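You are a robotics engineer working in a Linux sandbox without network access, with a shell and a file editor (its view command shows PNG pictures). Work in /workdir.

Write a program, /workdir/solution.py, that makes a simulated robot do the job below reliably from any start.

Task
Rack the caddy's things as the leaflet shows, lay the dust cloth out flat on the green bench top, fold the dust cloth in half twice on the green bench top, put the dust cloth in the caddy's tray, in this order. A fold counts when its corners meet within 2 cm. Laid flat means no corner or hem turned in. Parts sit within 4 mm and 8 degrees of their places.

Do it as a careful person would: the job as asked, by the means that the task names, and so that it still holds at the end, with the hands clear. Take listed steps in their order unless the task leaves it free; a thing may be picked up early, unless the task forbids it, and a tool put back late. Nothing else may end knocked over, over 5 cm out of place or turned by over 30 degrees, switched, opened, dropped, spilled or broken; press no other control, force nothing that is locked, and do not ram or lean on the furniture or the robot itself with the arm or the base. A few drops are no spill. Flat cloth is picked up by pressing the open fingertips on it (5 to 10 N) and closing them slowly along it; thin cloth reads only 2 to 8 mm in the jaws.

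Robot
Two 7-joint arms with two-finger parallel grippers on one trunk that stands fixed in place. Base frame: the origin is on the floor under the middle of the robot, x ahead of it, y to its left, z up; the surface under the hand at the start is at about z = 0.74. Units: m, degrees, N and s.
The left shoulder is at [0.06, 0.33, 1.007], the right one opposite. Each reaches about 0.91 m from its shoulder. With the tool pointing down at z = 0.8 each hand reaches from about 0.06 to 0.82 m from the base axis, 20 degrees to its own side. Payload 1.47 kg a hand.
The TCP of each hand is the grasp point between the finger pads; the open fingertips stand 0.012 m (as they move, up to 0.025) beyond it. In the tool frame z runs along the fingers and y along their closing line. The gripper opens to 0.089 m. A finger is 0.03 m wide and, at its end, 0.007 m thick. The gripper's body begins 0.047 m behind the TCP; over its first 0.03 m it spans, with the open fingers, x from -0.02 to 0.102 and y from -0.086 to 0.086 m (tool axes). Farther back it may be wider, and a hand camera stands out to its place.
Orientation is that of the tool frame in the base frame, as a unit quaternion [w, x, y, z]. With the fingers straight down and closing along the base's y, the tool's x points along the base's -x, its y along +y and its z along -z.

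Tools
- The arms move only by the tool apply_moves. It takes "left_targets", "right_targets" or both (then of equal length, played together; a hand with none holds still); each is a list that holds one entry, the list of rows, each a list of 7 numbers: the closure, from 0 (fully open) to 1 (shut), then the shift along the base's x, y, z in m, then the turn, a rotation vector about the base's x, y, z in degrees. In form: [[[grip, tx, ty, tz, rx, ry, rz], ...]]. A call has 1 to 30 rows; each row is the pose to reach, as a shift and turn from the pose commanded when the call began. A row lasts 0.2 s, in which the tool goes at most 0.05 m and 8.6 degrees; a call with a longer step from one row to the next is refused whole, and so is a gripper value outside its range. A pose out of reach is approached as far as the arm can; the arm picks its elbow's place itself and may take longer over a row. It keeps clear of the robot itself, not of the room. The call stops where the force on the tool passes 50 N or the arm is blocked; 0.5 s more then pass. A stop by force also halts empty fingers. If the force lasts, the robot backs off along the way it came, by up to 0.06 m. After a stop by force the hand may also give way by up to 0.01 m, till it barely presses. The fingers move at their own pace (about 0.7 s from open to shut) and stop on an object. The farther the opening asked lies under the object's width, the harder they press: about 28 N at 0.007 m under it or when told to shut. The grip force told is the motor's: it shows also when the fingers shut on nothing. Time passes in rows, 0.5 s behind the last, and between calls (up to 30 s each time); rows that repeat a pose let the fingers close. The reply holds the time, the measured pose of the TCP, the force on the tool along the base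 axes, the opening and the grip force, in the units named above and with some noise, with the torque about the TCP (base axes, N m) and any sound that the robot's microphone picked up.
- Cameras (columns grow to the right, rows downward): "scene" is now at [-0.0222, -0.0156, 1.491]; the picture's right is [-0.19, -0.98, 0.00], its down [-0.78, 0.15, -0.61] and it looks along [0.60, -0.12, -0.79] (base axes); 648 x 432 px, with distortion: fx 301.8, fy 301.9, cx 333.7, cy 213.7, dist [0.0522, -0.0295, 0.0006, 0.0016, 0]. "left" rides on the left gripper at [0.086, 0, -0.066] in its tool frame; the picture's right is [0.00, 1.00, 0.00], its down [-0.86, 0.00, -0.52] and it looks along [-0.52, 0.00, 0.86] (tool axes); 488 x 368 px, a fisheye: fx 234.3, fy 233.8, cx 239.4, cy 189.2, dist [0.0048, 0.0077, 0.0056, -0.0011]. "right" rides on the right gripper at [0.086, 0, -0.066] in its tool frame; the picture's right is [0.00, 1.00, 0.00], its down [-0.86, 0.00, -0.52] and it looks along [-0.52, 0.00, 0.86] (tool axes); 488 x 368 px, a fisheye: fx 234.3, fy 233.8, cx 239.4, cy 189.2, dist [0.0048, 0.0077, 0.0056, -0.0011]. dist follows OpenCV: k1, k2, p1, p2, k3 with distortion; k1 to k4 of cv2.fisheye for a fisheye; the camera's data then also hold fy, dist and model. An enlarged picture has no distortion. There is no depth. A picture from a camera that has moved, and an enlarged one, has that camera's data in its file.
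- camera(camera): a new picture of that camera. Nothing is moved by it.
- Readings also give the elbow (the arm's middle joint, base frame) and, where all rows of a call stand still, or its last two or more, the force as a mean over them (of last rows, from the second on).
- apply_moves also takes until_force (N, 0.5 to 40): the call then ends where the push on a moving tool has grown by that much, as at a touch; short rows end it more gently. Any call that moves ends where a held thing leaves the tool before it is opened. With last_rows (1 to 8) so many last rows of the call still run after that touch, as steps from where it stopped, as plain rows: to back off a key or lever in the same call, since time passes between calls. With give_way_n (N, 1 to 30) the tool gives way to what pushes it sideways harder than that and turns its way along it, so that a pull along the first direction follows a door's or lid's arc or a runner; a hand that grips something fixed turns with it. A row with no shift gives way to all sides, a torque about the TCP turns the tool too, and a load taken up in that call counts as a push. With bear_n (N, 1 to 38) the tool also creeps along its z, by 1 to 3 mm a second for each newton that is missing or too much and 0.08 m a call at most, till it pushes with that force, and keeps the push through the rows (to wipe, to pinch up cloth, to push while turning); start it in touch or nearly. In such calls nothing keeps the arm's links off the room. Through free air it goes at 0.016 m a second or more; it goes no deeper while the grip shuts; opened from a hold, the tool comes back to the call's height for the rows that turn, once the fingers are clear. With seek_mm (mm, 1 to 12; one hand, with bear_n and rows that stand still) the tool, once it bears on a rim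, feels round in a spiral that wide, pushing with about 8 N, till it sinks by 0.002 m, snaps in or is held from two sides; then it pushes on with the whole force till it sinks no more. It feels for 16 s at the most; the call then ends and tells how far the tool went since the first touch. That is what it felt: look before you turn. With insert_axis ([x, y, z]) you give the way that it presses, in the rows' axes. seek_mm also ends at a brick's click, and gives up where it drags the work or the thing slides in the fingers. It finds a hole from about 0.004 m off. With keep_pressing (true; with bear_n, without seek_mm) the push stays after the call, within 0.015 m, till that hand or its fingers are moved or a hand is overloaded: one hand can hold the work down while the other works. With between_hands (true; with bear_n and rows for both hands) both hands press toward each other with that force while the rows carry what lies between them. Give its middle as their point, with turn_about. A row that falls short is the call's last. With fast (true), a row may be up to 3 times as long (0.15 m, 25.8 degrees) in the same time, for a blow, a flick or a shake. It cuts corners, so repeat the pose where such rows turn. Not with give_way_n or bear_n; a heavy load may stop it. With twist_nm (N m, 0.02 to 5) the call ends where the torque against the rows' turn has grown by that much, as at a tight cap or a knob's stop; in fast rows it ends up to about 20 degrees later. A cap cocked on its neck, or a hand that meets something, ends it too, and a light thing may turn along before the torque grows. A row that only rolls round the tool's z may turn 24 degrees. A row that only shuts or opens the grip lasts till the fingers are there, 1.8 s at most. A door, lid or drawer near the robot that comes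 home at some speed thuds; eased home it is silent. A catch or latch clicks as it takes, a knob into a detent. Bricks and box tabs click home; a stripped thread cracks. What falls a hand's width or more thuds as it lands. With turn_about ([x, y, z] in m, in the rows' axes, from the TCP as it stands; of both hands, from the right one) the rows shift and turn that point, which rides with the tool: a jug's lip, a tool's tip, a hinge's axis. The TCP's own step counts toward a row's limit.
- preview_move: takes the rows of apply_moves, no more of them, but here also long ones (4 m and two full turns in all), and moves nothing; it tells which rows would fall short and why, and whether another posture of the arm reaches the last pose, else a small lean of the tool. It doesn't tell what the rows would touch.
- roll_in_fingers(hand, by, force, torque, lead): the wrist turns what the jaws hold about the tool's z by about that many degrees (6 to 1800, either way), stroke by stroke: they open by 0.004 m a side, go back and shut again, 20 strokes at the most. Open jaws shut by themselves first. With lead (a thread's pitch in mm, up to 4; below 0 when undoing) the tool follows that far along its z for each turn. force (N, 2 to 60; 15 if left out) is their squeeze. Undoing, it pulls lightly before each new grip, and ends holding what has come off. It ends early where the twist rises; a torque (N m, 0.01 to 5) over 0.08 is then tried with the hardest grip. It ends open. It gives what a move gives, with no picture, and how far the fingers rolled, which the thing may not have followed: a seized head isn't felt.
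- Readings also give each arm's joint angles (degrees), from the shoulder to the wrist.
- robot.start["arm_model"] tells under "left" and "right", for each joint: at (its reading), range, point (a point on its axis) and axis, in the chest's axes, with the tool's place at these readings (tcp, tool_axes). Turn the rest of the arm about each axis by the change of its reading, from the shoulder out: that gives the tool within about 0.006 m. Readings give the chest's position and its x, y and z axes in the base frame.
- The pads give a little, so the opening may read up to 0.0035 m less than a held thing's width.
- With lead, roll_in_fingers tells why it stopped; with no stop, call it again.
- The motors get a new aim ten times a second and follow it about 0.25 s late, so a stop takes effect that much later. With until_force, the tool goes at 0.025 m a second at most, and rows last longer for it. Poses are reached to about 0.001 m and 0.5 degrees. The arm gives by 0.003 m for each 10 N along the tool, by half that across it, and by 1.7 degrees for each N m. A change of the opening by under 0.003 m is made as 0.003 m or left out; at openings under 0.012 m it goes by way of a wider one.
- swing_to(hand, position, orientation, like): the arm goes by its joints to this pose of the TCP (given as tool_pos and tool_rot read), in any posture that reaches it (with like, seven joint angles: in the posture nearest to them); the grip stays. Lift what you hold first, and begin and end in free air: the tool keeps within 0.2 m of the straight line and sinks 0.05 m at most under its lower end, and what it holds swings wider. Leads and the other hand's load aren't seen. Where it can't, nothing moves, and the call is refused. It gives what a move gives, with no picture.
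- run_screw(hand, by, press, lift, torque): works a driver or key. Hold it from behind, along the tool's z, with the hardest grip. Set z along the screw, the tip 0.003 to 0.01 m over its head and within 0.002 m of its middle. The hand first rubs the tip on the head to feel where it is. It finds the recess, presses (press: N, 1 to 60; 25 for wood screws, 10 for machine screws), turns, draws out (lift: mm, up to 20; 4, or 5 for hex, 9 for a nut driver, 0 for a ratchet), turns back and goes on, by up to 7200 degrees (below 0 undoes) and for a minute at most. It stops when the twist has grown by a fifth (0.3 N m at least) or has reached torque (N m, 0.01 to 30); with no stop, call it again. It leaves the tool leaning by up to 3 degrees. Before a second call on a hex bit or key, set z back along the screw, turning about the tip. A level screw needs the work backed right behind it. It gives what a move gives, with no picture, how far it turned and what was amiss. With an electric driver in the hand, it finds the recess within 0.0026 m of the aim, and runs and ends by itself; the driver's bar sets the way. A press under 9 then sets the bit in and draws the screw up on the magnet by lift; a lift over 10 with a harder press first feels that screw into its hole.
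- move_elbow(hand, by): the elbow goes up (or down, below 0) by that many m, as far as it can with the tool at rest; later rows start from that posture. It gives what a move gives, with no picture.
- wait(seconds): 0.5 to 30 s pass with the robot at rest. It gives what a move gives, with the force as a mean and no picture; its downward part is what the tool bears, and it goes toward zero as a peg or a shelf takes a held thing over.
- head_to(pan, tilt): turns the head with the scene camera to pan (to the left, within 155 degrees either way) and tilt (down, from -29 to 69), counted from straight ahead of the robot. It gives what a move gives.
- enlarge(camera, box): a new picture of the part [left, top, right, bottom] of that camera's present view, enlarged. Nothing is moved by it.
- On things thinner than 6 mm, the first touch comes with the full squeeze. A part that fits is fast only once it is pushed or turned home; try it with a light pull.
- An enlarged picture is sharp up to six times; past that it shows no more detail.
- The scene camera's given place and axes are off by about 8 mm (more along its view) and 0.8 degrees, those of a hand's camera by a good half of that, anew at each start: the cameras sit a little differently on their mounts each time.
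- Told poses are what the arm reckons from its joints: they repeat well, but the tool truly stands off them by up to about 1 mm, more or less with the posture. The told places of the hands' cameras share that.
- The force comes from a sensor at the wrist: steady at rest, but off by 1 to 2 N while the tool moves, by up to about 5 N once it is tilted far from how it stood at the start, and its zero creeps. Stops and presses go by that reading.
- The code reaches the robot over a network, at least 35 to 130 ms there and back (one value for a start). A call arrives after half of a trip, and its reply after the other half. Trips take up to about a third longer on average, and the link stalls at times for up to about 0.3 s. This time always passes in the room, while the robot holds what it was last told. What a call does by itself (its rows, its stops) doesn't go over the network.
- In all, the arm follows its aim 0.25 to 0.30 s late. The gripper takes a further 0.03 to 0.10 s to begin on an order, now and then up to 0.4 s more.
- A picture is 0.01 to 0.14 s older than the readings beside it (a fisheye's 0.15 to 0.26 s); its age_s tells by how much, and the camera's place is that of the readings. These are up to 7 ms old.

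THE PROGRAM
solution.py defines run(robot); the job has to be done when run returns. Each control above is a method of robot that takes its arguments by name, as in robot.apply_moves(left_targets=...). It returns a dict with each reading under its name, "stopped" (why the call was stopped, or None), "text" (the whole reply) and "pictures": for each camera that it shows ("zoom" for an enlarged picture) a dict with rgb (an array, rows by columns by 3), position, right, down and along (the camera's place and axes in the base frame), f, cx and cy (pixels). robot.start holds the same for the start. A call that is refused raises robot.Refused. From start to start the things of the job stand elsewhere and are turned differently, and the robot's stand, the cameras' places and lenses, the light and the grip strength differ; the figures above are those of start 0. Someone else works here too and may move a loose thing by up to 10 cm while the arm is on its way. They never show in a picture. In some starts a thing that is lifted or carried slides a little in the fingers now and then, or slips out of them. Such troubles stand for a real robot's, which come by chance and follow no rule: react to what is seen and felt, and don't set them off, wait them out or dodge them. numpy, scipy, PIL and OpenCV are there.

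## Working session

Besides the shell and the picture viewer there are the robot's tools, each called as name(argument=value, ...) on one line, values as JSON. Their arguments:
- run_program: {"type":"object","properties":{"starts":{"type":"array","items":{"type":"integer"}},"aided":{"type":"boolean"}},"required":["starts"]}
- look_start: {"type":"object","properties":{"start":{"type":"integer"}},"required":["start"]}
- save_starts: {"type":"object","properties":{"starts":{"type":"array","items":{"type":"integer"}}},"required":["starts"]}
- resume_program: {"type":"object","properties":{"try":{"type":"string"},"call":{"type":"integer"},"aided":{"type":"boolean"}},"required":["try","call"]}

Start 0 reads:
t: 0.0
left_tool_pos: [0.522, 0.0906, 1.0439]
left_tool_rot: [0.0, -0.001, 1.0, 0.0]
left_contact_force: [0.0, 0.0, 0.0]
left_torque: [0.0, 0.0, 0.0]
left_gripper_width: 0.0889
left_grip_force: 0.1
left_joint angles: [5.5, 8.8, 23.9, 94.4, -3.6, 77.5, -149.9]
left_elbow: [0.15, 0.3001, 1.289]
right_tool_pos: [0.4283, -0.295, 1.0507]
right_tool_rot: [0.0, -0.001, 1.0, 0.0]
right_contact_force: [0.0, 0.0, 0.0]
right_torque: [0.0, 0.0, 0.0]
right_gripper_width: 0.0889
right_grip_force: 0.1
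right_joint angles: [62.4, -32.5, -44.1, 123.3, -22.2, 81.9, -153.6]
right_elbow: [0.0341, -0.4579, 1.2741]
chest position: [0.0001, -0.0002, 1.0068]
chest axes: [[1.0, 0.0004, 0.0], [-0.0004, 1.0, 0.0], [0.0, 0.0, 1.0]]
head pan, tilt: [-11.0, 52.2]
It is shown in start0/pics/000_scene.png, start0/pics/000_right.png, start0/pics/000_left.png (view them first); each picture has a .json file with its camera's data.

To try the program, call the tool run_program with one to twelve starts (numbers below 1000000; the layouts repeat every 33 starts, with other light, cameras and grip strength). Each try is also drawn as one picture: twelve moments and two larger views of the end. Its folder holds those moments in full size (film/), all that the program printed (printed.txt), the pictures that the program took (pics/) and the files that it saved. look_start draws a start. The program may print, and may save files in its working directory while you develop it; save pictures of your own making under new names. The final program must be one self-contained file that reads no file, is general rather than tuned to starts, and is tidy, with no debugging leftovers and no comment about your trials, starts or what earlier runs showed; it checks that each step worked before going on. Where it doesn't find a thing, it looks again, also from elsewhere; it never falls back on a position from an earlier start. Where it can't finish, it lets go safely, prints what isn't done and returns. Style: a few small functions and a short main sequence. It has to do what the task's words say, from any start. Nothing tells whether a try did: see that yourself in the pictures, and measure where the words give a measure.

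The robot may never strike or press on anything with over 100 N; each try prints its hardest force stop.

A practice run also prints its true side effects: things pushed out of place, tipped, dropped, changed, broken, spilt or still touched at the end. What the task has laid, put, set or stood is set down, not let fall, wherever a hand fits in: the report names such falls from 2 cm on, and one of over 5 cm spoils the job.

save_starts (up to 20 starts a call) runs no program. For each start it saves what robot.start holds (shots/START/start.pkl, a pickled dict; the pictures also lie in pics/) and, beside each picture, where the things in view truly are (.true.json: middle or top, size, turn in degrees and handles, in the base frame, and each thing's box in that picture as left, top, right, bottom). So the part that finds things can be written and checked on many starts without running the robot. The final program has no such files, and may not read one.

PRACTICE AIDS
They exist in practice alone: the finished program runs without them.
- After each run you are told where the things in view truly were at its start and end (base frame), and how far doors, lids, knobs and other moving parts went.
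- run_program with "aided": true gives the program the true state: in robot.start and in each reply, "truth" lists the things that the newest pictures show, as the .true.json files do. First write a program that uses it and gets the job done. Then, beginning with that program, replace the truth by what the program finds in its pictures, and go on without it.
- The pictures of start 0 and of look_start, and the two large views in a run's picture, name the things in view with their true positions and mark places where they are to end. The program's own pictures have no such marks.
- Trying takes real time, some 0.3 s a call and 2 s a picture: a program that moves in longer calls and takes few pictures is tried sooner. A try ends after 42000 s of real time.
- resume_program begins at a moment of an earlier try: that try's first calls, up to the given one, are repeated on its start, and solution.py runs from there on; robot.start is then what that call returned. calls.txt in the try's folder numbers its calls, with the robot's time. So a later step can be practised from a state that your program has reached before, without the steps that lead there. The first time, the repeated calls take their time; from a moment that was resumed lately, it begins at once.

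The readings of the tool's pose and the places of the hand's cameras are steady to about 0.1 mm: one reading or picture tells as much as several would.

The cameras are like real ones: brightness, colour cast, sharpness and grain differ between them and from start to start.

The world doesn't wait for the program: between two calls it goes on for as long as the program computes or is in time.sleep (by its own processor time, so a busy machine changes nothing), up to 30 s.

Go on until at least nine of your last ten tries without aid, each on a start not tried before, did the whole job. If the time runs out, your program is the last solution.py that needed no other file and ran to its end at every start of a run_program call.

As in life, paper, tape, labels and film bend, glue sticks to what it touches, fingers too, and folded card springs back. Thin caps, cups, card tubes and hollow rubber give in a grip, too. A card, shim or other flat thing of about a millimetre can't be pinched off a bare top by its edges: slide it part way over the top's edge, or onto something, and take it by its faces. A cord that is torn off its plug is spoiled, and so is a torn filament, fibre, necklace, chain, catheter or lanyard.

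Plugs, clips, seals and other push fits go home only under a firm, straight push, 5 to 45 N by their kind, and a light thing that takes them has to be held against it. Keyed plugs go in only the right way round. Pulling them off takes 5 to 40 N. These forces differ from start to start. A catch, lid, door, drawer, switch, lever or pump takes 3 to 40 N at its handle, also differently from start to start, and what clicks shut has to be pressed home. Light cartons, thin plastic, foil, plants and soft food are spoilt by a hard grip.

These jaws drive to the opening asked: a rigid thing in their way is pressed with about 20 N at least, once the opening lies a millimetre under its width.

```bash
cd /workdir; ls -laR . | head -50; cat start0/pics/*.json; nproc; free -g; python3 -V; pip list 2>/dev/null
```

```text
.:
total 16
drwxr-xr-x  4 agent agent 4096 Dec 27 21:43 .
drwxr-xr-x 22 root  root  4096 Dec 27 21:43 ..
drwxr-xr-x  2 agent agent 4096 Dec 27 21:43 pics
drwxr-xr-x  3 agent agent 4096 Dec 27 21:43 start0

./pics:
total 8
drwxr-xr-x 2 agent agent 4096 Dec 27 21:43 .
drwxr-xr-x 4 agent agent 4096 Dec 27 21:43 ..

./start0:
total 12
drwxr-xr-x 3 agent agent 4096 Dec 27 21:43 .
drwxr-xr-x 4 agent agent 4096 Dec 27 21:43 ..
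drwxr-xr-x 2 agent agent 4096 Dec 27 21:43 pics

./start0/pics:
total 844
drwxr-xr-x 2 agent agent   4096 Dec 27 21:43 .
drwxr-xr-x 3 agent agent   4096 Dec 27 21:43 ..
-rw-r--r-- 1 agent agent    272 Jan  1  1970 000_left.json
-rw-r--r-- 1 agent agent 231121 Jan  1  1970 000_left.png
-rw-r--r-- 1 agent agent    272 Jan  1  1970 000_right.json
-rw-r--r-- 1 agent agent 268943 Jan  1  1970 000_right.png
-rw-r--r-- 1 agent agent    277 Jan  1  1970 000_scene.json
-rw-r--r-- 1 agent agent 337623 Jan  1  1970 000_scene.png
{"position": [0.4349, 0.0911, 1.1099], "right": [-0.0003, 1.0, 0.0013], "down": [0.8555, -0.0004, 0.5178], "along": [0.5178, 0.0012, -0.8555], "f": 234.3, "cx": 239.4, "cy": 189.2, "fy": 233.8, "dist": [0.0048, 0.0077, 0.0056, -0.0011], "model": "fisheye", "age_s": 0.246}{"position": [0.3407, -0.2956, 1.1167], "right": [-0.0002, 1.0, 0.0012], "down": [0.8554, -0.0004, 0.5181], "along": [0.5181, 0.001, -0.8554], "f": 234.3, "cx": 239.4, "cy": 189.2, "fy": 233.8, "dist": [0.0048, 0.0077, 0.0056, -0.0011], "model": "fisheye", "age_s": 0.184}{"position": [-0.0222, -0.0156, 1.491], "right": [-0.1909, -0.9816, 0.0], "down": [-0.7757, 0.1509, -0.6128], "along": [0.6015, -0.117, -0.7902], "f": 301.8, "cx": 333.7, "cy": 213.7, "fy": 301.9, "dist": [0.0522, -0.0295, 0.0006, 0.0016, 0], "model": "radial", "age_s": 0.043}2
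               total        used        free      shared  buff/cache   available
Mem:               3           0           3           0           0           3
Swap:              0           0           0
Python 3.13.15
```

View /workdir/start0/pics/000_scene.png

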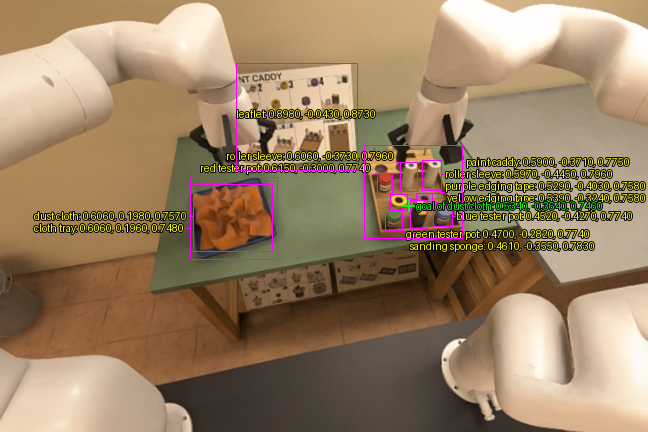

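View /workdir/start0/pics/000_right.png

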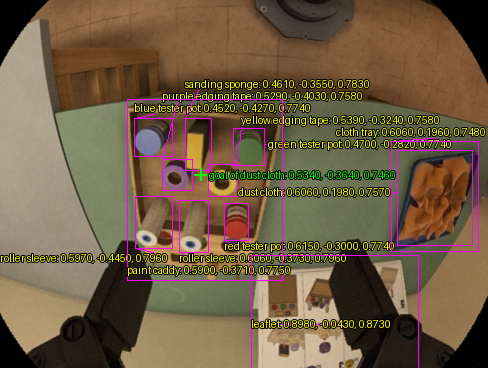

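View /workdir/start0/pics/000_left.png

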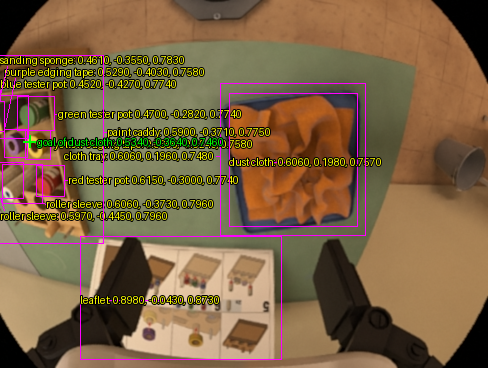

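save_starts(starts=[0,1,2,3,4,5,6,7,8,9,10,11,12,13,14,15,16,17,18,19])

```text
shots/0: start.pkl, pics/000_scene.true.json, pics/000_right.true.json, pics/000_left.true.json
shots/1: start.pkl, pics/000_scene.true.json, pics/000_right.true.json, pics/000_left.true.json
shots/2: start.pkl, pics/000_scene.true.json, pics/000_right.true.json, pics/000_left.true.json
shots/3: start.pkl, pics/000_scene.true.json, pics/000_right.true.json, pics/000_left.true.json
shots/4: start.pkl, pics/000_scene.true.json, pics/000_right.true.json, pics/000_left.true.json
shots/5: start.pkl, pics/000_scene.true.json, pics/000_right.true.json, pics/000_left.true.json
shots/6: start.pkl, pics/000_scene.true.json, pics/000_right.true.json, pics/000_left.true.json
shots/7: start.pkl, pics/000_scene.true.json, pics/000_right.true.json, pics/000_left.true.json
shots/8: start.pkl, pics/000_scene.true.json, pics/000_right.true.json, pics/000_left.true.json
shots/9: start.pkl, pics/000_scene.true.json, pics/000_right.true.json, pics/000_left.true.json
shots/10: start.pkl, pics/000_scene.true.json, pics/000_right.true.json, pics/000_left.true.json
shots/11: start.pkl, pics/000_scene.true.json, pics/000_right.true.json, pics/000_left.true.json
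shots/12: start.pkl, pics/000_scene.true.json, pics/000_right.true.json, pics/000_left.true.json
shots/13: start.pkl, pics/000_scene.true.json, pics/000_right.true.json, pics/000_left.true.json
shots/14: start.pkl, pics/000_scene.true.json, pics/000_right.true.json, pics/000_left.true.json
shots/15: start.pkl, pics/000_scene.true.json, pics/000_right.true.json, pics/000_left.true.json
shots/16: start.pkl, pics/000_scene.true.json, pics/000_right.true.json, pics/000_left.true.json
shots/17: start.pkl, pics/000_scene.true.json, pics/000_right.true.json, pics/000_left.true.json
shots/18: start.pkl, pics/000_scene.true.json, pics/000_right.true.json, pics/000_left.true.json
shots/19: start.pkl, pics/000_scene.true.json, pics/000_right.true.json, pics/000_left.true.json
```

```bash
cd /workdir; ls -R shots | head -40; cat shots/0/pics/*scene.true.json; python3 -c "
import numpy, scipy, cv2, PIL; print(numpy.__version__, scipy.__version__, cv2.__version__, PIL.__version__)"; python3 -c "import matplotlib"; python3 -c "import sklearn"; python3 -c "import torch"; python3 -c "import mujoco"
```

```text
shots:
0
1
10
11
12
13
14
15
16
17
18
19
2
3
4
5
6
7
8
9

shots/0:
pics
start.pkl

shots/0/pics:
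000_left.json
000_left.png
000_left.true.json
000_right.json
000_right.png
000_right.true.json
000_scene.json
000_scene.png
000_scene.true.json

shots/1:
pics
start.pkl
{"time_s": 0.0, "things": [{"name": "blue tester pot", "centre": [0.452, -0.427, 0.774], "size": [0.042, 0.042, 0.056], "yaw": -7.0, "tilt": 0, "foot_top_z": [0.746, 0.802], "box": [433, 204, 452, 226]}, {"name": "green tester pot", "centre": [0.47, -0.282, 0.774], "size": [0.042, 0.042, 0.056], "yaw": -7.0, "tilt": 0, "foot_top_z": [0.746, 0.802], "box": [385, 207, 402, 230]}, {"name": "red tester pot", "centre": [0.615, -0.3, 0.774], "size": [0.042, 0.042, 0.056], "yaw": -7.0, "tilt": 0, "foot_top_z": [0.746, 0.802], "box": [377, 173, 392, 193]}, {"name": "roller sleeve", "centre": [0.606, -0.373, 0.796], "size": [0.035, 0.035, 0.1], "yaw": -97.0, "tilt": 0, "foot_top_z": [0.746, 0.846], "box": [400, 162, 417, 191]}, {"name": "roller sleeve", "centre": [0.597, -0.445, 0.796], "size": [0.035, 0.035, 0.1], "yaw": -97.0, "tilt": 0, "foot_top_z": [0.746, 0.846], "box": [422, 160, 441, 190]}, {"name": "yellow edging tape", "centre": [0.539, -0.324, 0.758], "size": [0.048, 0.048, 0.024], "yaw": -97.0, "tilt": 0, "foot_top_z": [0.746, 0.77], "box": [390, 194, 407, 210]}, {"name": "purple edging tape", "centre": [0.529, -0.403, 0.758], "size": [0.048, 0.048, 0.024], "yaw": -97.0, "tilt": 0, "foot_top_z": [0.746, 0.77], "box": [416, 193, 432, 210]}, {"name": "sanding sponge", "centre": [0.461, -0.355, 0.783], "size": [0.054, 0.024, 0.075], "yaw": 173.0, "tilt": 0, "foot_top_z": [0.746, 0.821], "box": [410, 200, 427, 228]}, {"name": "dust cloth", "centre": [0.606, 0.198, 0.757], "corners": [[0.493, 0.284, 0.745], [0.498, 0.08, 0.755], [0.723, 0.114, 0.745], [0.7, 0.323, 0.745]], "top_z": 0.79, "own_corners": [[0.7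, 0.323, 0.745], [0.493, 0.284, 0.745], [0.498, 0.08, 0.755], [0.723, 0.114, 0.745]], "lies_open": 0.43, "box": [193, 184, 272, 251]}, {"name": "green bench top", "top": [0.721, -0.12, 0.74], "size": [1.05, 0.64], "yaw": -90.0}, {"name": "caddy's tray", "top": [0.534, -0.364, 0.746], "size": [0.222, 0.222], "yaw": -97.0}, {"name": "cloth tray", "centre": [0.606, 0.196, 0.748], "size": [0.23, 0.26, 0.016], "yaw": -81.0, "tilt": 0, "foot_top_z": [0.74, 0.756], "box": [190, 177, 277, 259]}, {"name": "paint caddy", "centre": [0.59, -0.371, 0.775], "size": [0.236, 0.35, 0.071], "yaw": -97.0, "tilt": 0, "foot_top_z": [0.74, 0.811], "box": [364, 145, 462, 238]}, {"name": "leaflet", "centre": [0.898, -0.043, 0.873], "size": [0.42, 0.193, 0.265], "yaw": -92.0, "tilt": 0, "foot_top_z": [0.74, 1.005], "box": [236, 63, 357, 170]}]}2.3.5 1.16.1 4.12.0 12.3.0Traceback (most recent call last):
  File "<string>", line 1, in <module>
    import matplotlib
ModuleNotFoundError: No module named 'matplotlib'
Traceback (most recent call last):
  File "<string>", line 1, in <module>
    import sklearn
ModuleNotFoundError: No module named 'sklearn'
Traceback (most recent call last):
  File "<string>", line 1, in <module>
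    import torch
ModuleNotFoundError: No module named 'torch'
```

save_starts(starts=[20,21,22,23,24,25,26,27,28,29,30,31,32])

```text
shots/20: start.pkl, pics/000_scene.true.json, pics/000_right.true.json, pics/000_left.true.json
shots/21: start.pkl, pics/000_scene.true.json, pics/000_right.true.json, pics/000_left.true.json
shots/22: start.pkl, pics/000_scene.true.json, pics/000_right.true.json, pics/000_left.true.json
shots/23: start.pkl, pics/000_scene.true.json, pics/000_right.true.json, pics/000_left.true.json
shots/24: start.pkl, pics/000_scene.true.json, pics/000_right.true.json, pics/000_left.true.json
shots/25: start.pkl, pics/000_scene.true.json, pics/000_right.true.json, pics/000_left.true.json
shots/26: start.pkl, pics/000_scene.true.json, pics/000_right.true.json, pics/000_left.true.json
shots/27: start.pkl, pics/000_scene.true.json, pics/000_right.true.json, pics/000_left.true.json
shots/28: start.pkl, pics/000_scene.true.json, pics/000_right.true.json, pics/000_left.true.json
shots/29: start.pkl, pics/000_scene.true.json, pics/000_right.true.json, pics/000_left.true.json
shots/30: start.pkl, pics/000_scene.true.json, pics/000_right.true.json, pics/000_left.true.json
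shots/31: start.pkl, pics/000_scene.true.json, pics/000_right.true.json, pics/000_left.true.json
shots/32: start.pkl, pics/000_scene.true.json, pics/000_right.true.json, pics/000_left.true.json
```

```bash
cd /workdir; python3 -c "
import pickle
d=pickle.load(open('shots/0/start.pkl','rb'))
for k,v in d.items():
    if k=='pictures':
        for c,p in v.items(): print(c,{a:(b if a!='rgb' else b.shape) for a,b in p.items()})
    else: print(k,':',v)
"
python3 - <<'E'
import cv2,numpy as np
ims=[cv2.imread(f'shots/{i}/pics/000_scene.png') for i in range(20)]
print([i.shape for i in ims])
for k in range(0,20,6):
    s=ims[k:k+6]
    while len(s)<6: s.append(np.zeros_like(ims[0]))
    cv2.imwrite(f'/tmp/m{k}.png',np.vstack([np.hstack(s[j:j+2]) for j in (0,2,4)]))
E
```

```text
stopped : None
text : t: 0.0
left_tool_pos: [0.522, 0.0906, 1.0439]
left_tool_rot: [0.0, -0.001, 1.0, 0.0]
left_contact_force: [0.0, 0.0, 0.0]
left_torque: [0.0, 0.0, 0.0]
left_gripper_width: 0.0889
left_grip_force: 0.1
left_joint angles: [5.5, 8.8, 23.9, 94.4, -3.6, 77.5, -149.9]
left_elbow: [0.15, 0.3001, 1.289]
right_tool_pos: [0.4283, -0.295, 1.0507]
right_tool_rot: [0.0, -0.001, 1.0, 0.0]
right_contact_force: [0.0, 0.0, 0.0]
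right_torque: [0.0, 0.0, 0.0]
right_gripper_width: 0.0889
right_grip_force: 0.1
right_joint angles: [62.4, -32.5, -44.1, 123.3, -22.2, 81.9, -153.6]
right_elbow: [0.0341, -0.4579, 1.2741]
chest position: [0.0001, -0.0002, 1.0068]
chest axes: [[1.0, 0.0004, 0.0], [-0.0004, 1.0, 0.0], [0.0, 0.0, 1.0]]
head pan, tilt: [-11.0, 52.2]
t : 0.0
left_tool_pos : [0.522, 0.0906, 1.0439]
left_tool_rot : [0.0, -0.001, 1.0, 0.0]
left_contact_force : [0.0, 0.0, 0.0]
left_torque : [0.0, 0.0, 0.0]
left_gripper_width : 0.0889
left_grip_force : 0.1
left_joint angles : [5.5, 8.8, 23.9, 94.4, -3.6, 77.5, -149.9]
left_elbow : [0.15, 0.3001, 1.289]
right_tool_pos : [0.4283, -0.295, 1.0507]
right_tool_rot : [0.0, -0.001, 1.0, 0.0]
right_contact_force : [0.0, 0.0, 0.0]
right_torque : [0.0, 0.0, 0.0]
right_gripper_width : 0.0889
right_grip_force : 0.1
right_joint angles : [62.4, -32.5, -44.1, 123.3, -22.2, 81.9, -153.6]
right_elbow : [0.0341, -0.4579, 1.2741]
chest position : [0.0001, -0.0002, 1.0068]
chest axes : [[1.0, 0.0004, 0.0], [-0.0004, 1.0, 0.0], [0.0, 0.0, 1.0]]
head pan, tilt : [-11.0, 52.2]
scene {'position': array([-0.0222, -0.0156,  1.491 ]), 'right': array([-0.1909, -0.9816,  0.    ]), 'down': array([-0.7757,  0.1509, -0.6128]), 'along': array([ 0.6015, -0.117 , -0.7902]), 'f': 301.8, 'cx': 333.7, 'cy': 213.7, 'fy': 301.9, 'dist': array([ 0.0522, -0.0295,  0.0006,  0.0016,  0.    ]), 'model': 'radial', 'age_s': 0.043, 'rgb': (432, 648, 3)}
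right {'position': array([ 0.3407, -0.2956,  1.1167]), 'right': array([-2.0e-04,  1.0e+00,  1.2e-03]), 'down': array([ 8.554e-01, -4.000e-04,  5.181e-01]), 'along': array([ 0.5181,  0.001 , -0.8554]), 'f': 234.3, 'cx': 239.4, 'cy': 189.2, 'fy': 233.8, 'dist': array([ 0.0048,  0.0077,  0.0056, -0.0011]), 'model': 'fisheye', 'age_s': 0.184, 'rgb': (368, 488, 3)}
left {'position': array([0.4349, 0.0911, 1.1099]), 'right': array([-3.0e-04,  1.0e+00,  1.3e-03]), 'down': array([ 8.555e-01, -4.000e-04,  5.178e-01]), 'along': array([ 0.5178,  0.0012, -0.8555]), 'f': 234.3, 'cx': 239.4, 'cy': 189.2, 'fy': 233.8, 'dist': array([ 0.0048,  0.0077,  0.0056, -0.0011]), 'model': 'fisheye', 'age_s': 0.246, 'rgb': (368, 488, 3)}
arm_model : {'left': {'at': [5.55, 8.82, 23.95, 94.43, -3.65, 77.53, -149.94], 'range': [[-175.0, 175.0], [-116.0, 118.0], [-175.0, 175.0], [-3.0, 181.0], [-175.0, 175.0], [-95.0, 178.0], [-175.0, 175.0]], 'point': [[0.06, 0.33, 0.0], [0.06, 0.33, 0.0], [0.1047, 0.3257, 0.2895], [0.1498, 0.2999, 0.2822], [0.4563, 0.1284, 0.2837], [0.4563, 0.1284, 0.2837], [0.5221, 0.0904, 0.1867]], 'axis': [[0.0, 0.0, -1.0], [0.0967, 0.9953, 0.0], [-0.1526, 0.0148, -0.9882], [0.4876, 0.8709, -0.0622], [-0.8453, 0.4887, 0.2161], [0.5005, 0.8657, -0.0001], [0.0002, 0.0, 1.0]], 'slides': [False, False, False, False, False, False, False], 'tcp': [0.5221, 0.0903, 0.0369], 'tool_axes': [[-1.0, -0.0005, 0.0002], [-0.0005, 1.0, 0.0], [-0.0002, 0.0, -1.0]]}, 'right': {'at': [62.42, -32.47, -44.11, 123.26, -22.16, 81.94, -153.62], 'range': [[-175.0, 175.0], [-116.0, 118.0], [-175.0, 175.0], [-3.0, 181.0], [-175.0, 175.0], [-95.0, 178.0], [-175.0, 175.0]], 'point': [[0.06, -0.33, 0.0], [0.06, -0.33, 0.0], [-0.0128, -0.4694, 0.2472], [0.0343, -0.4581, 0.2674], [0.36, -0.329, 0.2904], [0.36,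 -0.329, 0.2904], [0.4281, -0.2952, 0.1934]], 'axis': [[0.0, 0.0, 1.0], [-0.8863, 0.4631, 0.0], [-0.2486, -0.4758, 0.8437], [-0.3645, 0.853, 0.3736], [0.8868, 0.4404, -0.1404], [-0.4448, 0.8956, 0.0002], [-0.0002, 0.0001, -1.0]], 'slides': [False, False, False, False, False, False, False], 'tcp': [0.428, -0.2952, 0.0436], 'tool_axes': [[-1.0, -0.0005, 0.0002], [-0.0005, 1.0, 0.0001], [-0.0002, 0.0001, -1.0]]}}
[(432, 648, 3), (432, 648, 3), (432, 648, 3), (432, 648, 3), (432, 648, 3), (432, 648, 3), (432, 648, 3), (432, 648, 3), (432, 648, 3), (432, 648, 3), (432, 648, 3), (432, 648, 3), (432, 648, 3), (432, 648, 3), (432, 648, 3), (432, 648, 3), (432, 648, 3), (432, 648, 3), (432, 648, 3), (432, 648, 3)]
```

View /tmp/m0.png

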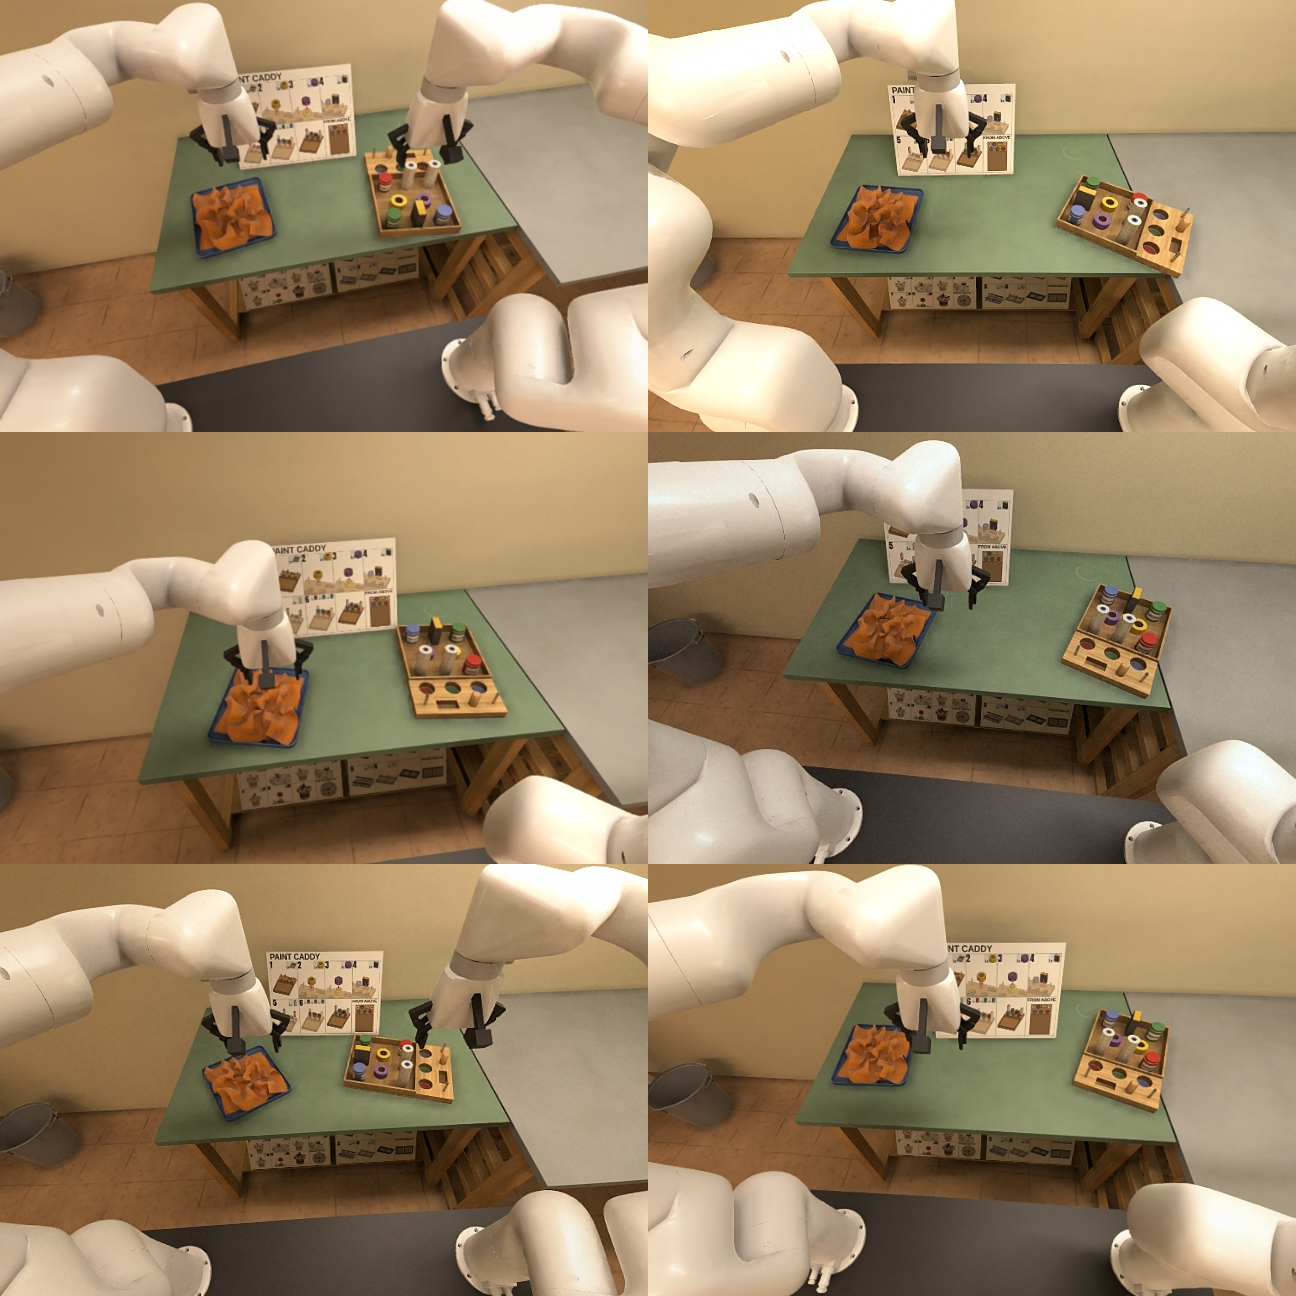

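View /tmp/m6.png

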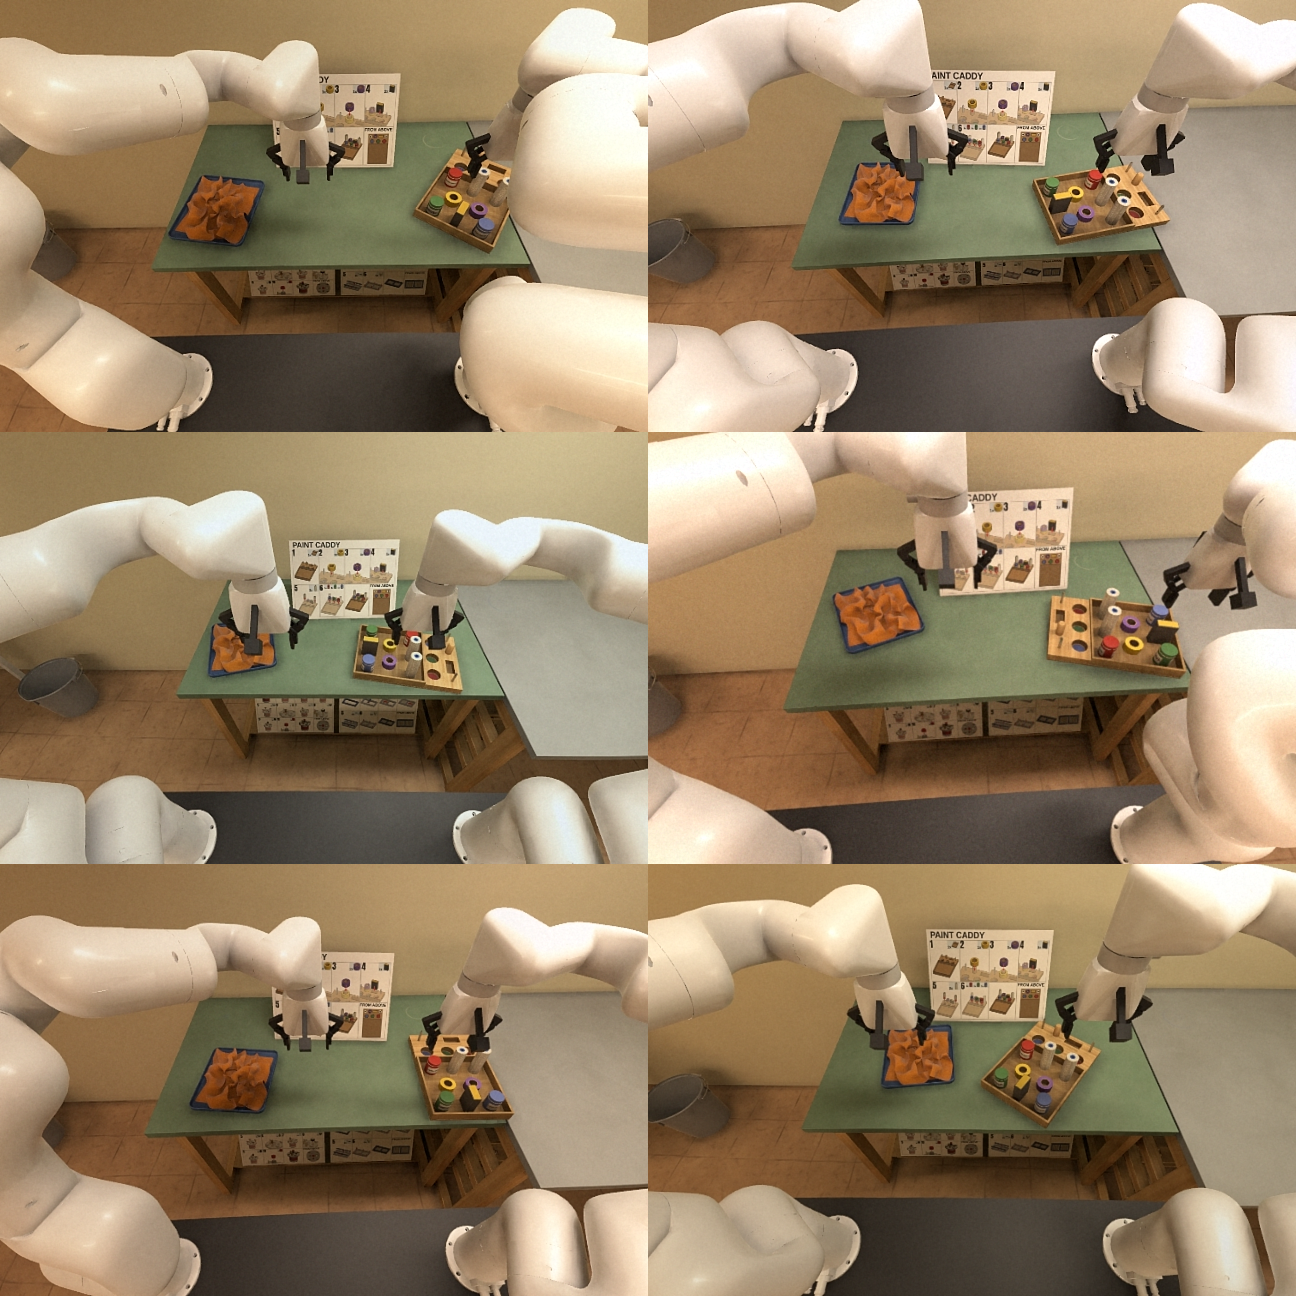

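```bash
cd /workdir; python3 - <<'E'
import json,glob,pickle
for i in range(33):
    th={}
    for c in ('scene','left','right'):
        for t in json.load(open(f'shots/{i}/pics/000_{c}.true.json'))['things']:
            th[(t['name'],tuple(t.get('centre',t.get('top'))))]=t
    d=pickle.load(open(f'shots/{i}/start.pkl','rb'))
    s=f"{i}: "
    n={}
    for (nm,_),t in th.items():
        if nm in("caddy's tray",'cloth tray','leaflet','green bench top'):
            s+=f"{nm[:7]} {t.get('centre',t.get('top'))} {t['yaw']:.0f} "+(str(t['size']) if i<3 else '')+"| "
        elif nm=='dust cloth': s+=f"open {t['lies_open']} "
        else: n[nm]=n.get(nm,0)+1
    print(s, len(n), sum(n.values()), d['head pan, tilt'])
E
```

```text
0: open 0.43 green b [0.721, -0.12, 0.74] -90 [1.05, 0.64]| caddy's [0.534, -0.364, 0.746] -97 [0.222, 0.222]| cloth t [0.606, 0.196, 0.748] -81 [0.23, 0.26, 0.016]| leaflet [0.898, -0.043, 0.873] -92 [0.42, 0.193, 0.265]|  8 9 [-11.0, 52.2]
1: open 0.42 green b [0.721, 0.03, 0.74] -90 [1.05, 0.64]| caddy's [0.599, -0.378, 0.746] 149 [0.222, 0.222]| cloth t [0.593, 0.339, 0.748] -96 [0.23, 0.26, 0.016]|  8 9 [0.2, 49.8]
2: open 0.43 green b [0.721, -0.12, 0.74] -90 [1.05, 0.64]| caddy's [0.69, -0.421, 0.746] 84 [0.222, 0.222]| cloth t [0.575, 0.125, 0.748] -103 [0.23, 0.26, 0.016]|  7 8 [-7.6, 43.8]
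3: open 0.43 green b [0.721, 0.08, 0.74] -90 | caddy's [0.674, -0.375, 0.746] 66 | cloth t [0.586, 0.354, 0.748] -100 |  7 8 [5.9, 53.4]
4: open 0.43 green b [0.721, -0.02, 0.74] -90 | caddy's [0.644, -0.204, 0.746] 165 | cloth t [0.608, 0.273, 0.748] -60 |  8 9 [-3.5, 50.3]
5: open 0.42 green b [0.671, 0.03, 0.74] -90 | caddy's [0.69, -0.44, 0.746] 68 |  7 8 [3.2, 53.9]
6: open 0.43 green b [0.671, -0.02, 0.74] -90 | caddy's [0.542, -0.419, 0.746] -126 | leaflet [0.83, -0.012, 0.873] -91 | cloth t [0.55, 0.36, 0.748] -98 |  8 9 [-0.9, 52.8]
7: open 0.42 green b [0.671, -0.02, 0.74] -90 | caddy's [0.508, -0.349, 0.746] -170 | cloth t [0.6, 0.287, 0.748] -93 |  8 9 [-3.6, 55.0]
8: open 0.42 green b [0.771, -0.02, 0.74] -90 | caddy's [0.606, -0.2, 0.746] 170 |  8 9 [-0.2, 48.8]
9: open 0.43 green b [0.721, -0.07, 0.74] -90 | caddy's [0.564, -0.478, 0.746] -14 |  8 9 [-4.1, 51.6]
10: open 0.42 green b [0.721, -0.02, 0.74] -90 | caddy's [0.526, -0.444, 0.746] -91 | cloth t [0.587, 0.278, 0.748] -96 | leaflet [0.862, -0.042, 0.873] -93 |  8 9 [-2.4, 51.4]
11: open 0.42 green b [0.671, -0.02, 0.74] -90 | caddy's [0.515, -0.16, 0.746] -128 | cloth t [0.619, 0.214, 0.748] -84 |  8 9 [1.2, 54.1]
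12: open 0.42 green b [0.721, -0.12, 0.74] -90 | caddy's [0.589, -0.665, 0.746] -27 |  8 9 [-9.1, 51.8]
13: open 0.43 green b [0.821, -0.02, 0.74] -90 | caddy's [0.669, -0.36, 0.746] -161 | cloth t [0.717, 0.25, 0.748] -95 |  7 8 [-2.4, 48.6]
14: open 0.43 green b [0.571, 0.03, 0.74] -90 | caddy's [0.556, -0.53, 0.746] 4 | leaflet [0.72, 0.08, 0.873] -94 | cloth t [0.441, 0.286, 0.748] -85 |  8 9 [-1.8, 57.4]
15: open 0.43 green b [0.771, -0.12, 0.74] -90 | caddy's [0.68, -0.467, 0.746] 91 | cloth t [0.623, 0.199, 0.748] -82 |  7 8 [-10.3, 51.7]
16: open 0.43 green b [0.721, -0.12, 0.74] -90 | caddy's [0.615, -0.461, 0.746] -171 | cloth t [0.596, 0.214, 0.748] -109 |  8 9 [-13.5, 53.9]
17: open 0.43 green b [0.821, -0.02, 0.74] -90 | caddy's [0.636, -0.428, 0.746] -5 |  8 9 [-2.1, 49.0]
18: open 0.42 green b [0.821, 0.03, 0.74] -90 | caddy's [0.621, -0.072, 0.746] -178 | cloth t [0.691, 0.278, 0.748] -104 |  8 9 [0.7, 49.1]
19: open 0.43 green b [0.771, -0.02, 0.74] -90 | caddy's [0.554, -0.426, 0.746] 152 |  8 9 [-4.3, 51.0]
20: open 0.43 green b [0.671, 0.03, 0.74] -90 | caddy's [0.711, -0.388, 0.746] 88 | leaflet [0.797, 0.143, 0.873] -91 | cloth t [0.533, 0.372, 0.748] -98 |  7 8 [3.7, 51.8]
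21: open 0.42 green b [0.771, -0.02, 0.74] -90 | caddy's [0.657, -0.54, 0.746] -58 |  7 8 [-4.4, 48.6]
22: open 0.43 green b [0.771, -0.02, 0.74] -90 | caddy's [0.557, -0.543, 0.746] -36 | cloth t [0.645, 0.24, 0.748] -86 |  8 9 [-3.5, 50.4]
23: open 0.43 green b [0.771, -0.12, 0.74] -90 | caddy's [0.678, -0.437, 0.746] -20 | cloth t [0.64, 0.152, 0.748] -101 |  7 8 [-8.5, 52.7]
24: open 0.42 green b [0.771, -0.12, 0.74] -90 | caddy's [0.595, -0.64, 0.746] -31 |  8 9 [-9.8, 49.3]
25: open 0.43 green b [0.821, 0.03, 0.74] -90 | caddy's [0.669, -0.282, 0.746] 171 |  8 9 [3.5, 47.5]
26: open 0.43 green b [0.721, 0.03, 0.74] -90 | caddy's [0.574, -0.173, 0.746] -86 | cloth t [0.644, 0.31, 0.748] -65 |  8 9 [3.5, 51.0]
27: open 0.43 green b [0.671, -0.02, 0.74] -90 | caddy's [0.579, -0.331, 0.746] 150 |  8 9 [-2.3, 53.6]
28: open 0.43 green b [0.721, 0.08, 0.74] -90 | caddy's [0.622, -0.493, 0.746] 11 |  7 8 [0.0, 52.1]
29: open 0.43 green b [0.821, 0.03, 0.74] -90 | caddy's [0.668, -0.415, 0.746] -54 | cloth t [0.659, 0.349, 0.748] -83 |  7 8 [-3.7, 39.4]
30: open 0.43 green b [0.671, 0.03, 0.74] -90 | caddy's [0.716, -0.487, 0.746] 41 |  8 9 [1.1, 49.4]
31: open 0.43 green b [0.771, 0.03, 0.74] -90 | caddy's [0.632, -0.07, 0.746] -149 | cloth t [0.642, 0.322, 0.748] -77 |  7 8 [1.1, 50.0]
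32: open 0.43 green b [0.671, -0.12, 0.74] -90 | caddy's [0.56, -0.415, 0.746] -164 | cloth t [0.523, 0.185, 0.748] -91 | leaflet [0.827, -0.033, 0.873] -96 |  8 9 [-15.8, 56.9]
```

```bash
cd /workdir; python3 - <<'E'
import json,glob,pickle,numpy as np
for i in range(33):
    th={}
    for c in ('scene','left','right'):
        for t in json.load(open(f'shots/{i}/pics/000_{c}.true.json'))['things']:
            th[(t['name'],tuple(t.get('centre',t.get('top'))))]=t
    tr=[t for t in th.values() if t['name']=="caddy's tray"][0]
    a=np.radians(tr['yaw']);R=np.array([[np.cos(a),-np.sin(a)],[np.sin(a),np.cos(a)]])
    s=f"{i}: "
    for (nm,c),t in sorted(th.items()):
        if nm in("caddy's tray",'cloth tray','leaflet','green bench top','dust cloth'): continue
        p=R.T@(np.array(c[:2])-tr['top'][:2])
        s+=f"{nm[:3]}({p[0]*1000:.0f},{p[1]*1000:.0f},{(t['yaw']-tr['yaw'])%360:.0f}) "
    print(s)
    if i<8:
        t=[t for t in th.values() if t['name']=="dust cloth"][0]; print('    ',t['own_corners'],t['top_z'])
E
cat > solution.py <<'E'
import numpy as np, cv2
def save(n,p): cv2.imwrite(n+'.png',p['rgb'][:,:,::-1])
def run(robot):
    s=robot.start
    r=robot.apply_moves(left_targets=[[[0,-0.01*i,0.03*i,0,0,0,0] for i in range(1,14)]],right_targets=[[[0,-0.01*i,-0.025*i,0,0,0,0] for i in range(1,14)]])
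    print(r['text']); print(r.keys(), r['pictures'].keys())
    r=robot.camera(camera='scene'); print(r['text']); print(r.keys())
    r=robot.enlarge(camera='scene',box=[225,55,375,175]); print(r['text'])
    print({k:(v if k!='rgb' else v.shape) for k,v in r['pictures']['zoom'].items()})
    for b in ([230,60,300,125],[290,60,360,125],[230,112,300,175],[290,112,360,175],[350,130,480,245],[180,170,290,265]):
        r=robot.enlarge(camera='scene',box=b); print(r['text'])
E
```

```text
0: blu(73,-74,90) gre(-74,-74,90) pai(0,56,0) pur(39,-0,0) red(-73,73,90) rol(73,72,0) rol(0,73,0) san(-0,-74,270) yel(-40,0,0) 
     [[0.7, 0.323, 0.745], [0.493, 0.284, 0.745], [0.498, 0.08, 0.755], [0.723, 0.114, 0.745]] 0.79
1: blu(74,-72,90) gre(-72,-74,90) pai(-0,57,0) pur(40,-0,0) red(-74,72,90) rol(73,73,0) rol(-1,73,0) san(1,-73,270) yel(-40,-1,0) 
     [[0.716, 0.437, 0.745], [0.506, 0.453, 0.745], [0.458, 0.255, 0.755], [0.684, 0.23, 0.745]] 0.79
2: blu(73,-73,90) gre(-73,-73,90) pur(39,0,0) red(-74,73,90) rol(-1,73,0) rol(72,73,0) san(-0,-73,270) yel(-40,-0,0) 
     [[0.709, 0.208, 0.745], [0.502, 0.249, 0.745], [0.431, 0.059, 0.755], [0.652, 0.006, 0.745]] 0.79
3: blu(73,-74,90) gre(-73,-73,90) pur(41,-0,0) red(-73,73,90) rol(1,72,0) rol(73,73,0) san(1,-73,270) yel(-40,-0,0) 
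     [[0.717, 0.442, 0.745], [0.509, 0.475, 0.745], [0.445, 0.281, 0.755], [0.668, 0.238, 0.745]] 0.79
4: blu(73,-74,90) gre(-73,-74,90) pai(0,57,0) pur(41,-1,0) red(-72,73,90) rol(74,73,0) rol(0,73,0) san(0,-73,270) yel(-40,-0,0) 
     [[0.651, 0.425, 0.745], [0.471, 0.315, 0.745], [0.547, 0.126, 0.755], [0.746, 0.238, 0.745]] 0.79
5: blu(74,-73,90) gre(-72,-73,90) pur(41,0,0) red(-74,73,90) rol(-0,73,0) rol(73,74,0) san(0,-73,270) yel(-40,0,0) 
     [[0.714, 0.502, 0.745], [0.504, 0.492, 0.745], [0.481, 0.29, 0.755], [0.708, 0.293, 0.745]] 0.79
6: blu(73,-73,90) gre(-73,-74,90) pai(-0,57,0) pur(40,-1,0) red(-74,73,90) rol(72,73,0) rol(-1,72,0) san(-0,-73,270) yel(-40,-1,0) 
     [[0.678, 0.452, 0.745], [0.469, 0.479, 0.745], [0.412, 0.283, 0.755], [0.636, 0.247, 0.745]] 0.79
7: blu(72,-74,90) gre(-74,-72,90) pai(1,57,0) pur(40,-1,0) red(-72,74,90) rol(74,72,0) rol(1,73,0) san(-1,-73,270) yel(-40,-0,0) 
     [[0.718, 0.391, 0.745], [0.507, 0.397, 0.745], [0.469, 0.197, 0.755], [0.697, 0.183, 0.745]] 0.79
8: blu(74,-73,90) gre(-72,-74,90) pai(0,57,0) pur(41,0,0) red(-73,72,90) rol(73,73,0) rol(0,73,0) san(1,-73,270) yel(-39,-1,0) 
9: blu(73,-73,90) gre(-73,-74,90) pai(-1,57,0) pur(40,-0,0) red(-74,72,90) rol(-1,73,0) rol(72,74,0) san(-0,-73,270) yel(-40,-1,0) 
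10: blu(73,-73,90) gre(-73,-73,90) pai(0,57,0) pur(40,1,0) red(-73,73,90) rol(73,73,0) rol(-0,73,0) san(0,-73,270) yel(-40,0,0) 
11: blu(73,-72,90) gre(-72,-73,90) pai(-0,57,0) pur(41,0,0) red(-73,72,90) rol(72,73,0) rol(-0,73,0) san(1,-73,270) yel(-40,-1,0) 
12: blu(73,-73,90) gre(-73,-73,90) pai(-1,57,0) pur(40,0,0) red(-74,72,90) rol(-1,73,0) rol(72,74,0) san(0,-73,270) yel(-40,-0,0) 
13: blu(73,-73,90) gre(-73,-73,90) pur(40,-0,0) red(-73,73,90) rol(73,73,0) rol(-0,73,0) san(0,-73,270) yel(-40,0,0) 
14: blu(73,-73,90) gre(-73,-73,90) pai(-0,57,0) pur(40,0,0) red(-73,73,90) rol(0,73,0) rol(73,73,0) san(-0,-73,270) yel(-40,-0,0) 
15: blu(73,-73,90) gre(-73,-73,90) pur(40,-1,0) red(-73,73,90) rol(73,73,0) rol(0,73,0) san(-0,-73,270) yel(-40,-0,0) 
16: blu(73,-73,90) gre(-73,-73,90) pai(-0,57,0) pur(40,-0,0) red(-74,72,90) rol(73,72,0) rol(-1,73,0) san(1,-73,270) yel(-41,-1,0) 
17: blu(73,-73,90) gre(-73,-73,90) pai(0,57,0) pur(40,0,0) red(-73,73,90) rol(-0,73,0) rol(73,73,0) san(-1,-72,270) yel(-40,0,0) 
18: blu(74,-73,90) gre(-72,-74,90) pai(-0,57,0) pur(41,1,0) red(-74,73,90) rol(73,74,0) rol(-0,73,0) san(0,-73,270) yel(-40,-1,0) 
19: blu(73,-72,90) gre(-72,-72,90) pai(-0,58,0) pur(40,1,0) red(-73,73,90) rol(73,74,0) rol(-0,73,0) san(0,-72,270) yel(-40,0,0) 
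20: blu(73,-74,90) gre(-73,-73,90) pur(40,-1,0) red(-73,73,90) rol(0,73,0) rol(74,73,0) san(1,-73,270) yel(-40,-0,0) 
21: blu(74,-72,90) gre(-72,-74,90) pur(40,1,0) red(-73,72,90) rol(-0,73,0) rol(73,73,0) san(0,-73,270) yel(-40,0,0) 
22: blu(74,-73,90) gre(-73,-74,90) pai(-0,57,0) pur(40,1,0) red(-74,73,90) rol(0,73,0) rol(73,74,0) san(-0,-73,270) yel(-40,-1,0) 
23: blu(73,-73,90) gre(-73,-73,90) pur(40,-0,0) red(-73,72,90) rol(0,72,0) rol(73,72,0) san(0,-73,270) yel(-40,-1,0) 
24: blu(73,-73,90) gre(-73,-73,90) pai(-0,57,0) pur(40,-0,0) red(-73,73,90) rol(-1,73,0) rol(73,73,0) san(-0,-74,270) yel(-41,-0,0) 
25: blu(73,-72,90) gre(-74,-72,90) pai(-0,58,0) pur(40,0,0) red(-73,73,90) rol(72,73,0) rol(-1,74,0) san(0,-73,270) yel(-41,1,0) 
26: blu(73,-72,90) gre(-73,-73,90) pai(-0,57,0) pur(40,0,0) red(-73,73,90) rol(0,73,0) rol(72,73,0) san(-0,-73,270) yel(-40,-0,0) 
27: blu(73,-72,90) gre(-73,-73,90) pai(-1,57,0) pur(40,0,0) red(-74,73,90) rol(72,74,0) rol(-1,73,0) san(0,-73,270) yel(-40,-0,0) 
28: blu(74,-72,90) gre(-72,-74,90) pur(41,0,0) red(-73,73,90) rol(-0,73,0) rol(73,73,0) san(1,-73,270) yel(-40,-0,0) 
29: blu(73,-74,90) gre(-74,-73,90) pur(40,-1,0) red(-73,74,90) rol(-0,73,0) rol(74,73,0) san(0,-73,270) yel(-41,-0,0) 
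30: blu(73,-73,90) gre(-73,-73,90) pai(-0,57,0) pur(40,1,0) red(-73,73,90) rol(-1,74,0) rol(72,74,0) san(0,-73,270) yel(-40,1,0) 
31: blu(73,-72,90) gre(-73,-73,90) pur(40,0,0) red(-74,73,90) rol(73,74,0) rol(-0,74,0) san(-0,-72,270) yel(-41,0,0) 
32: blu(73,-72,90) gre(-73,-74,90) pai(-0,57,0) pur(40,0,0) red(-74,73,90) rol(72,74,0) rol(-1,73,0) san(-0,-73,270) yel(-41,0,0) 
```

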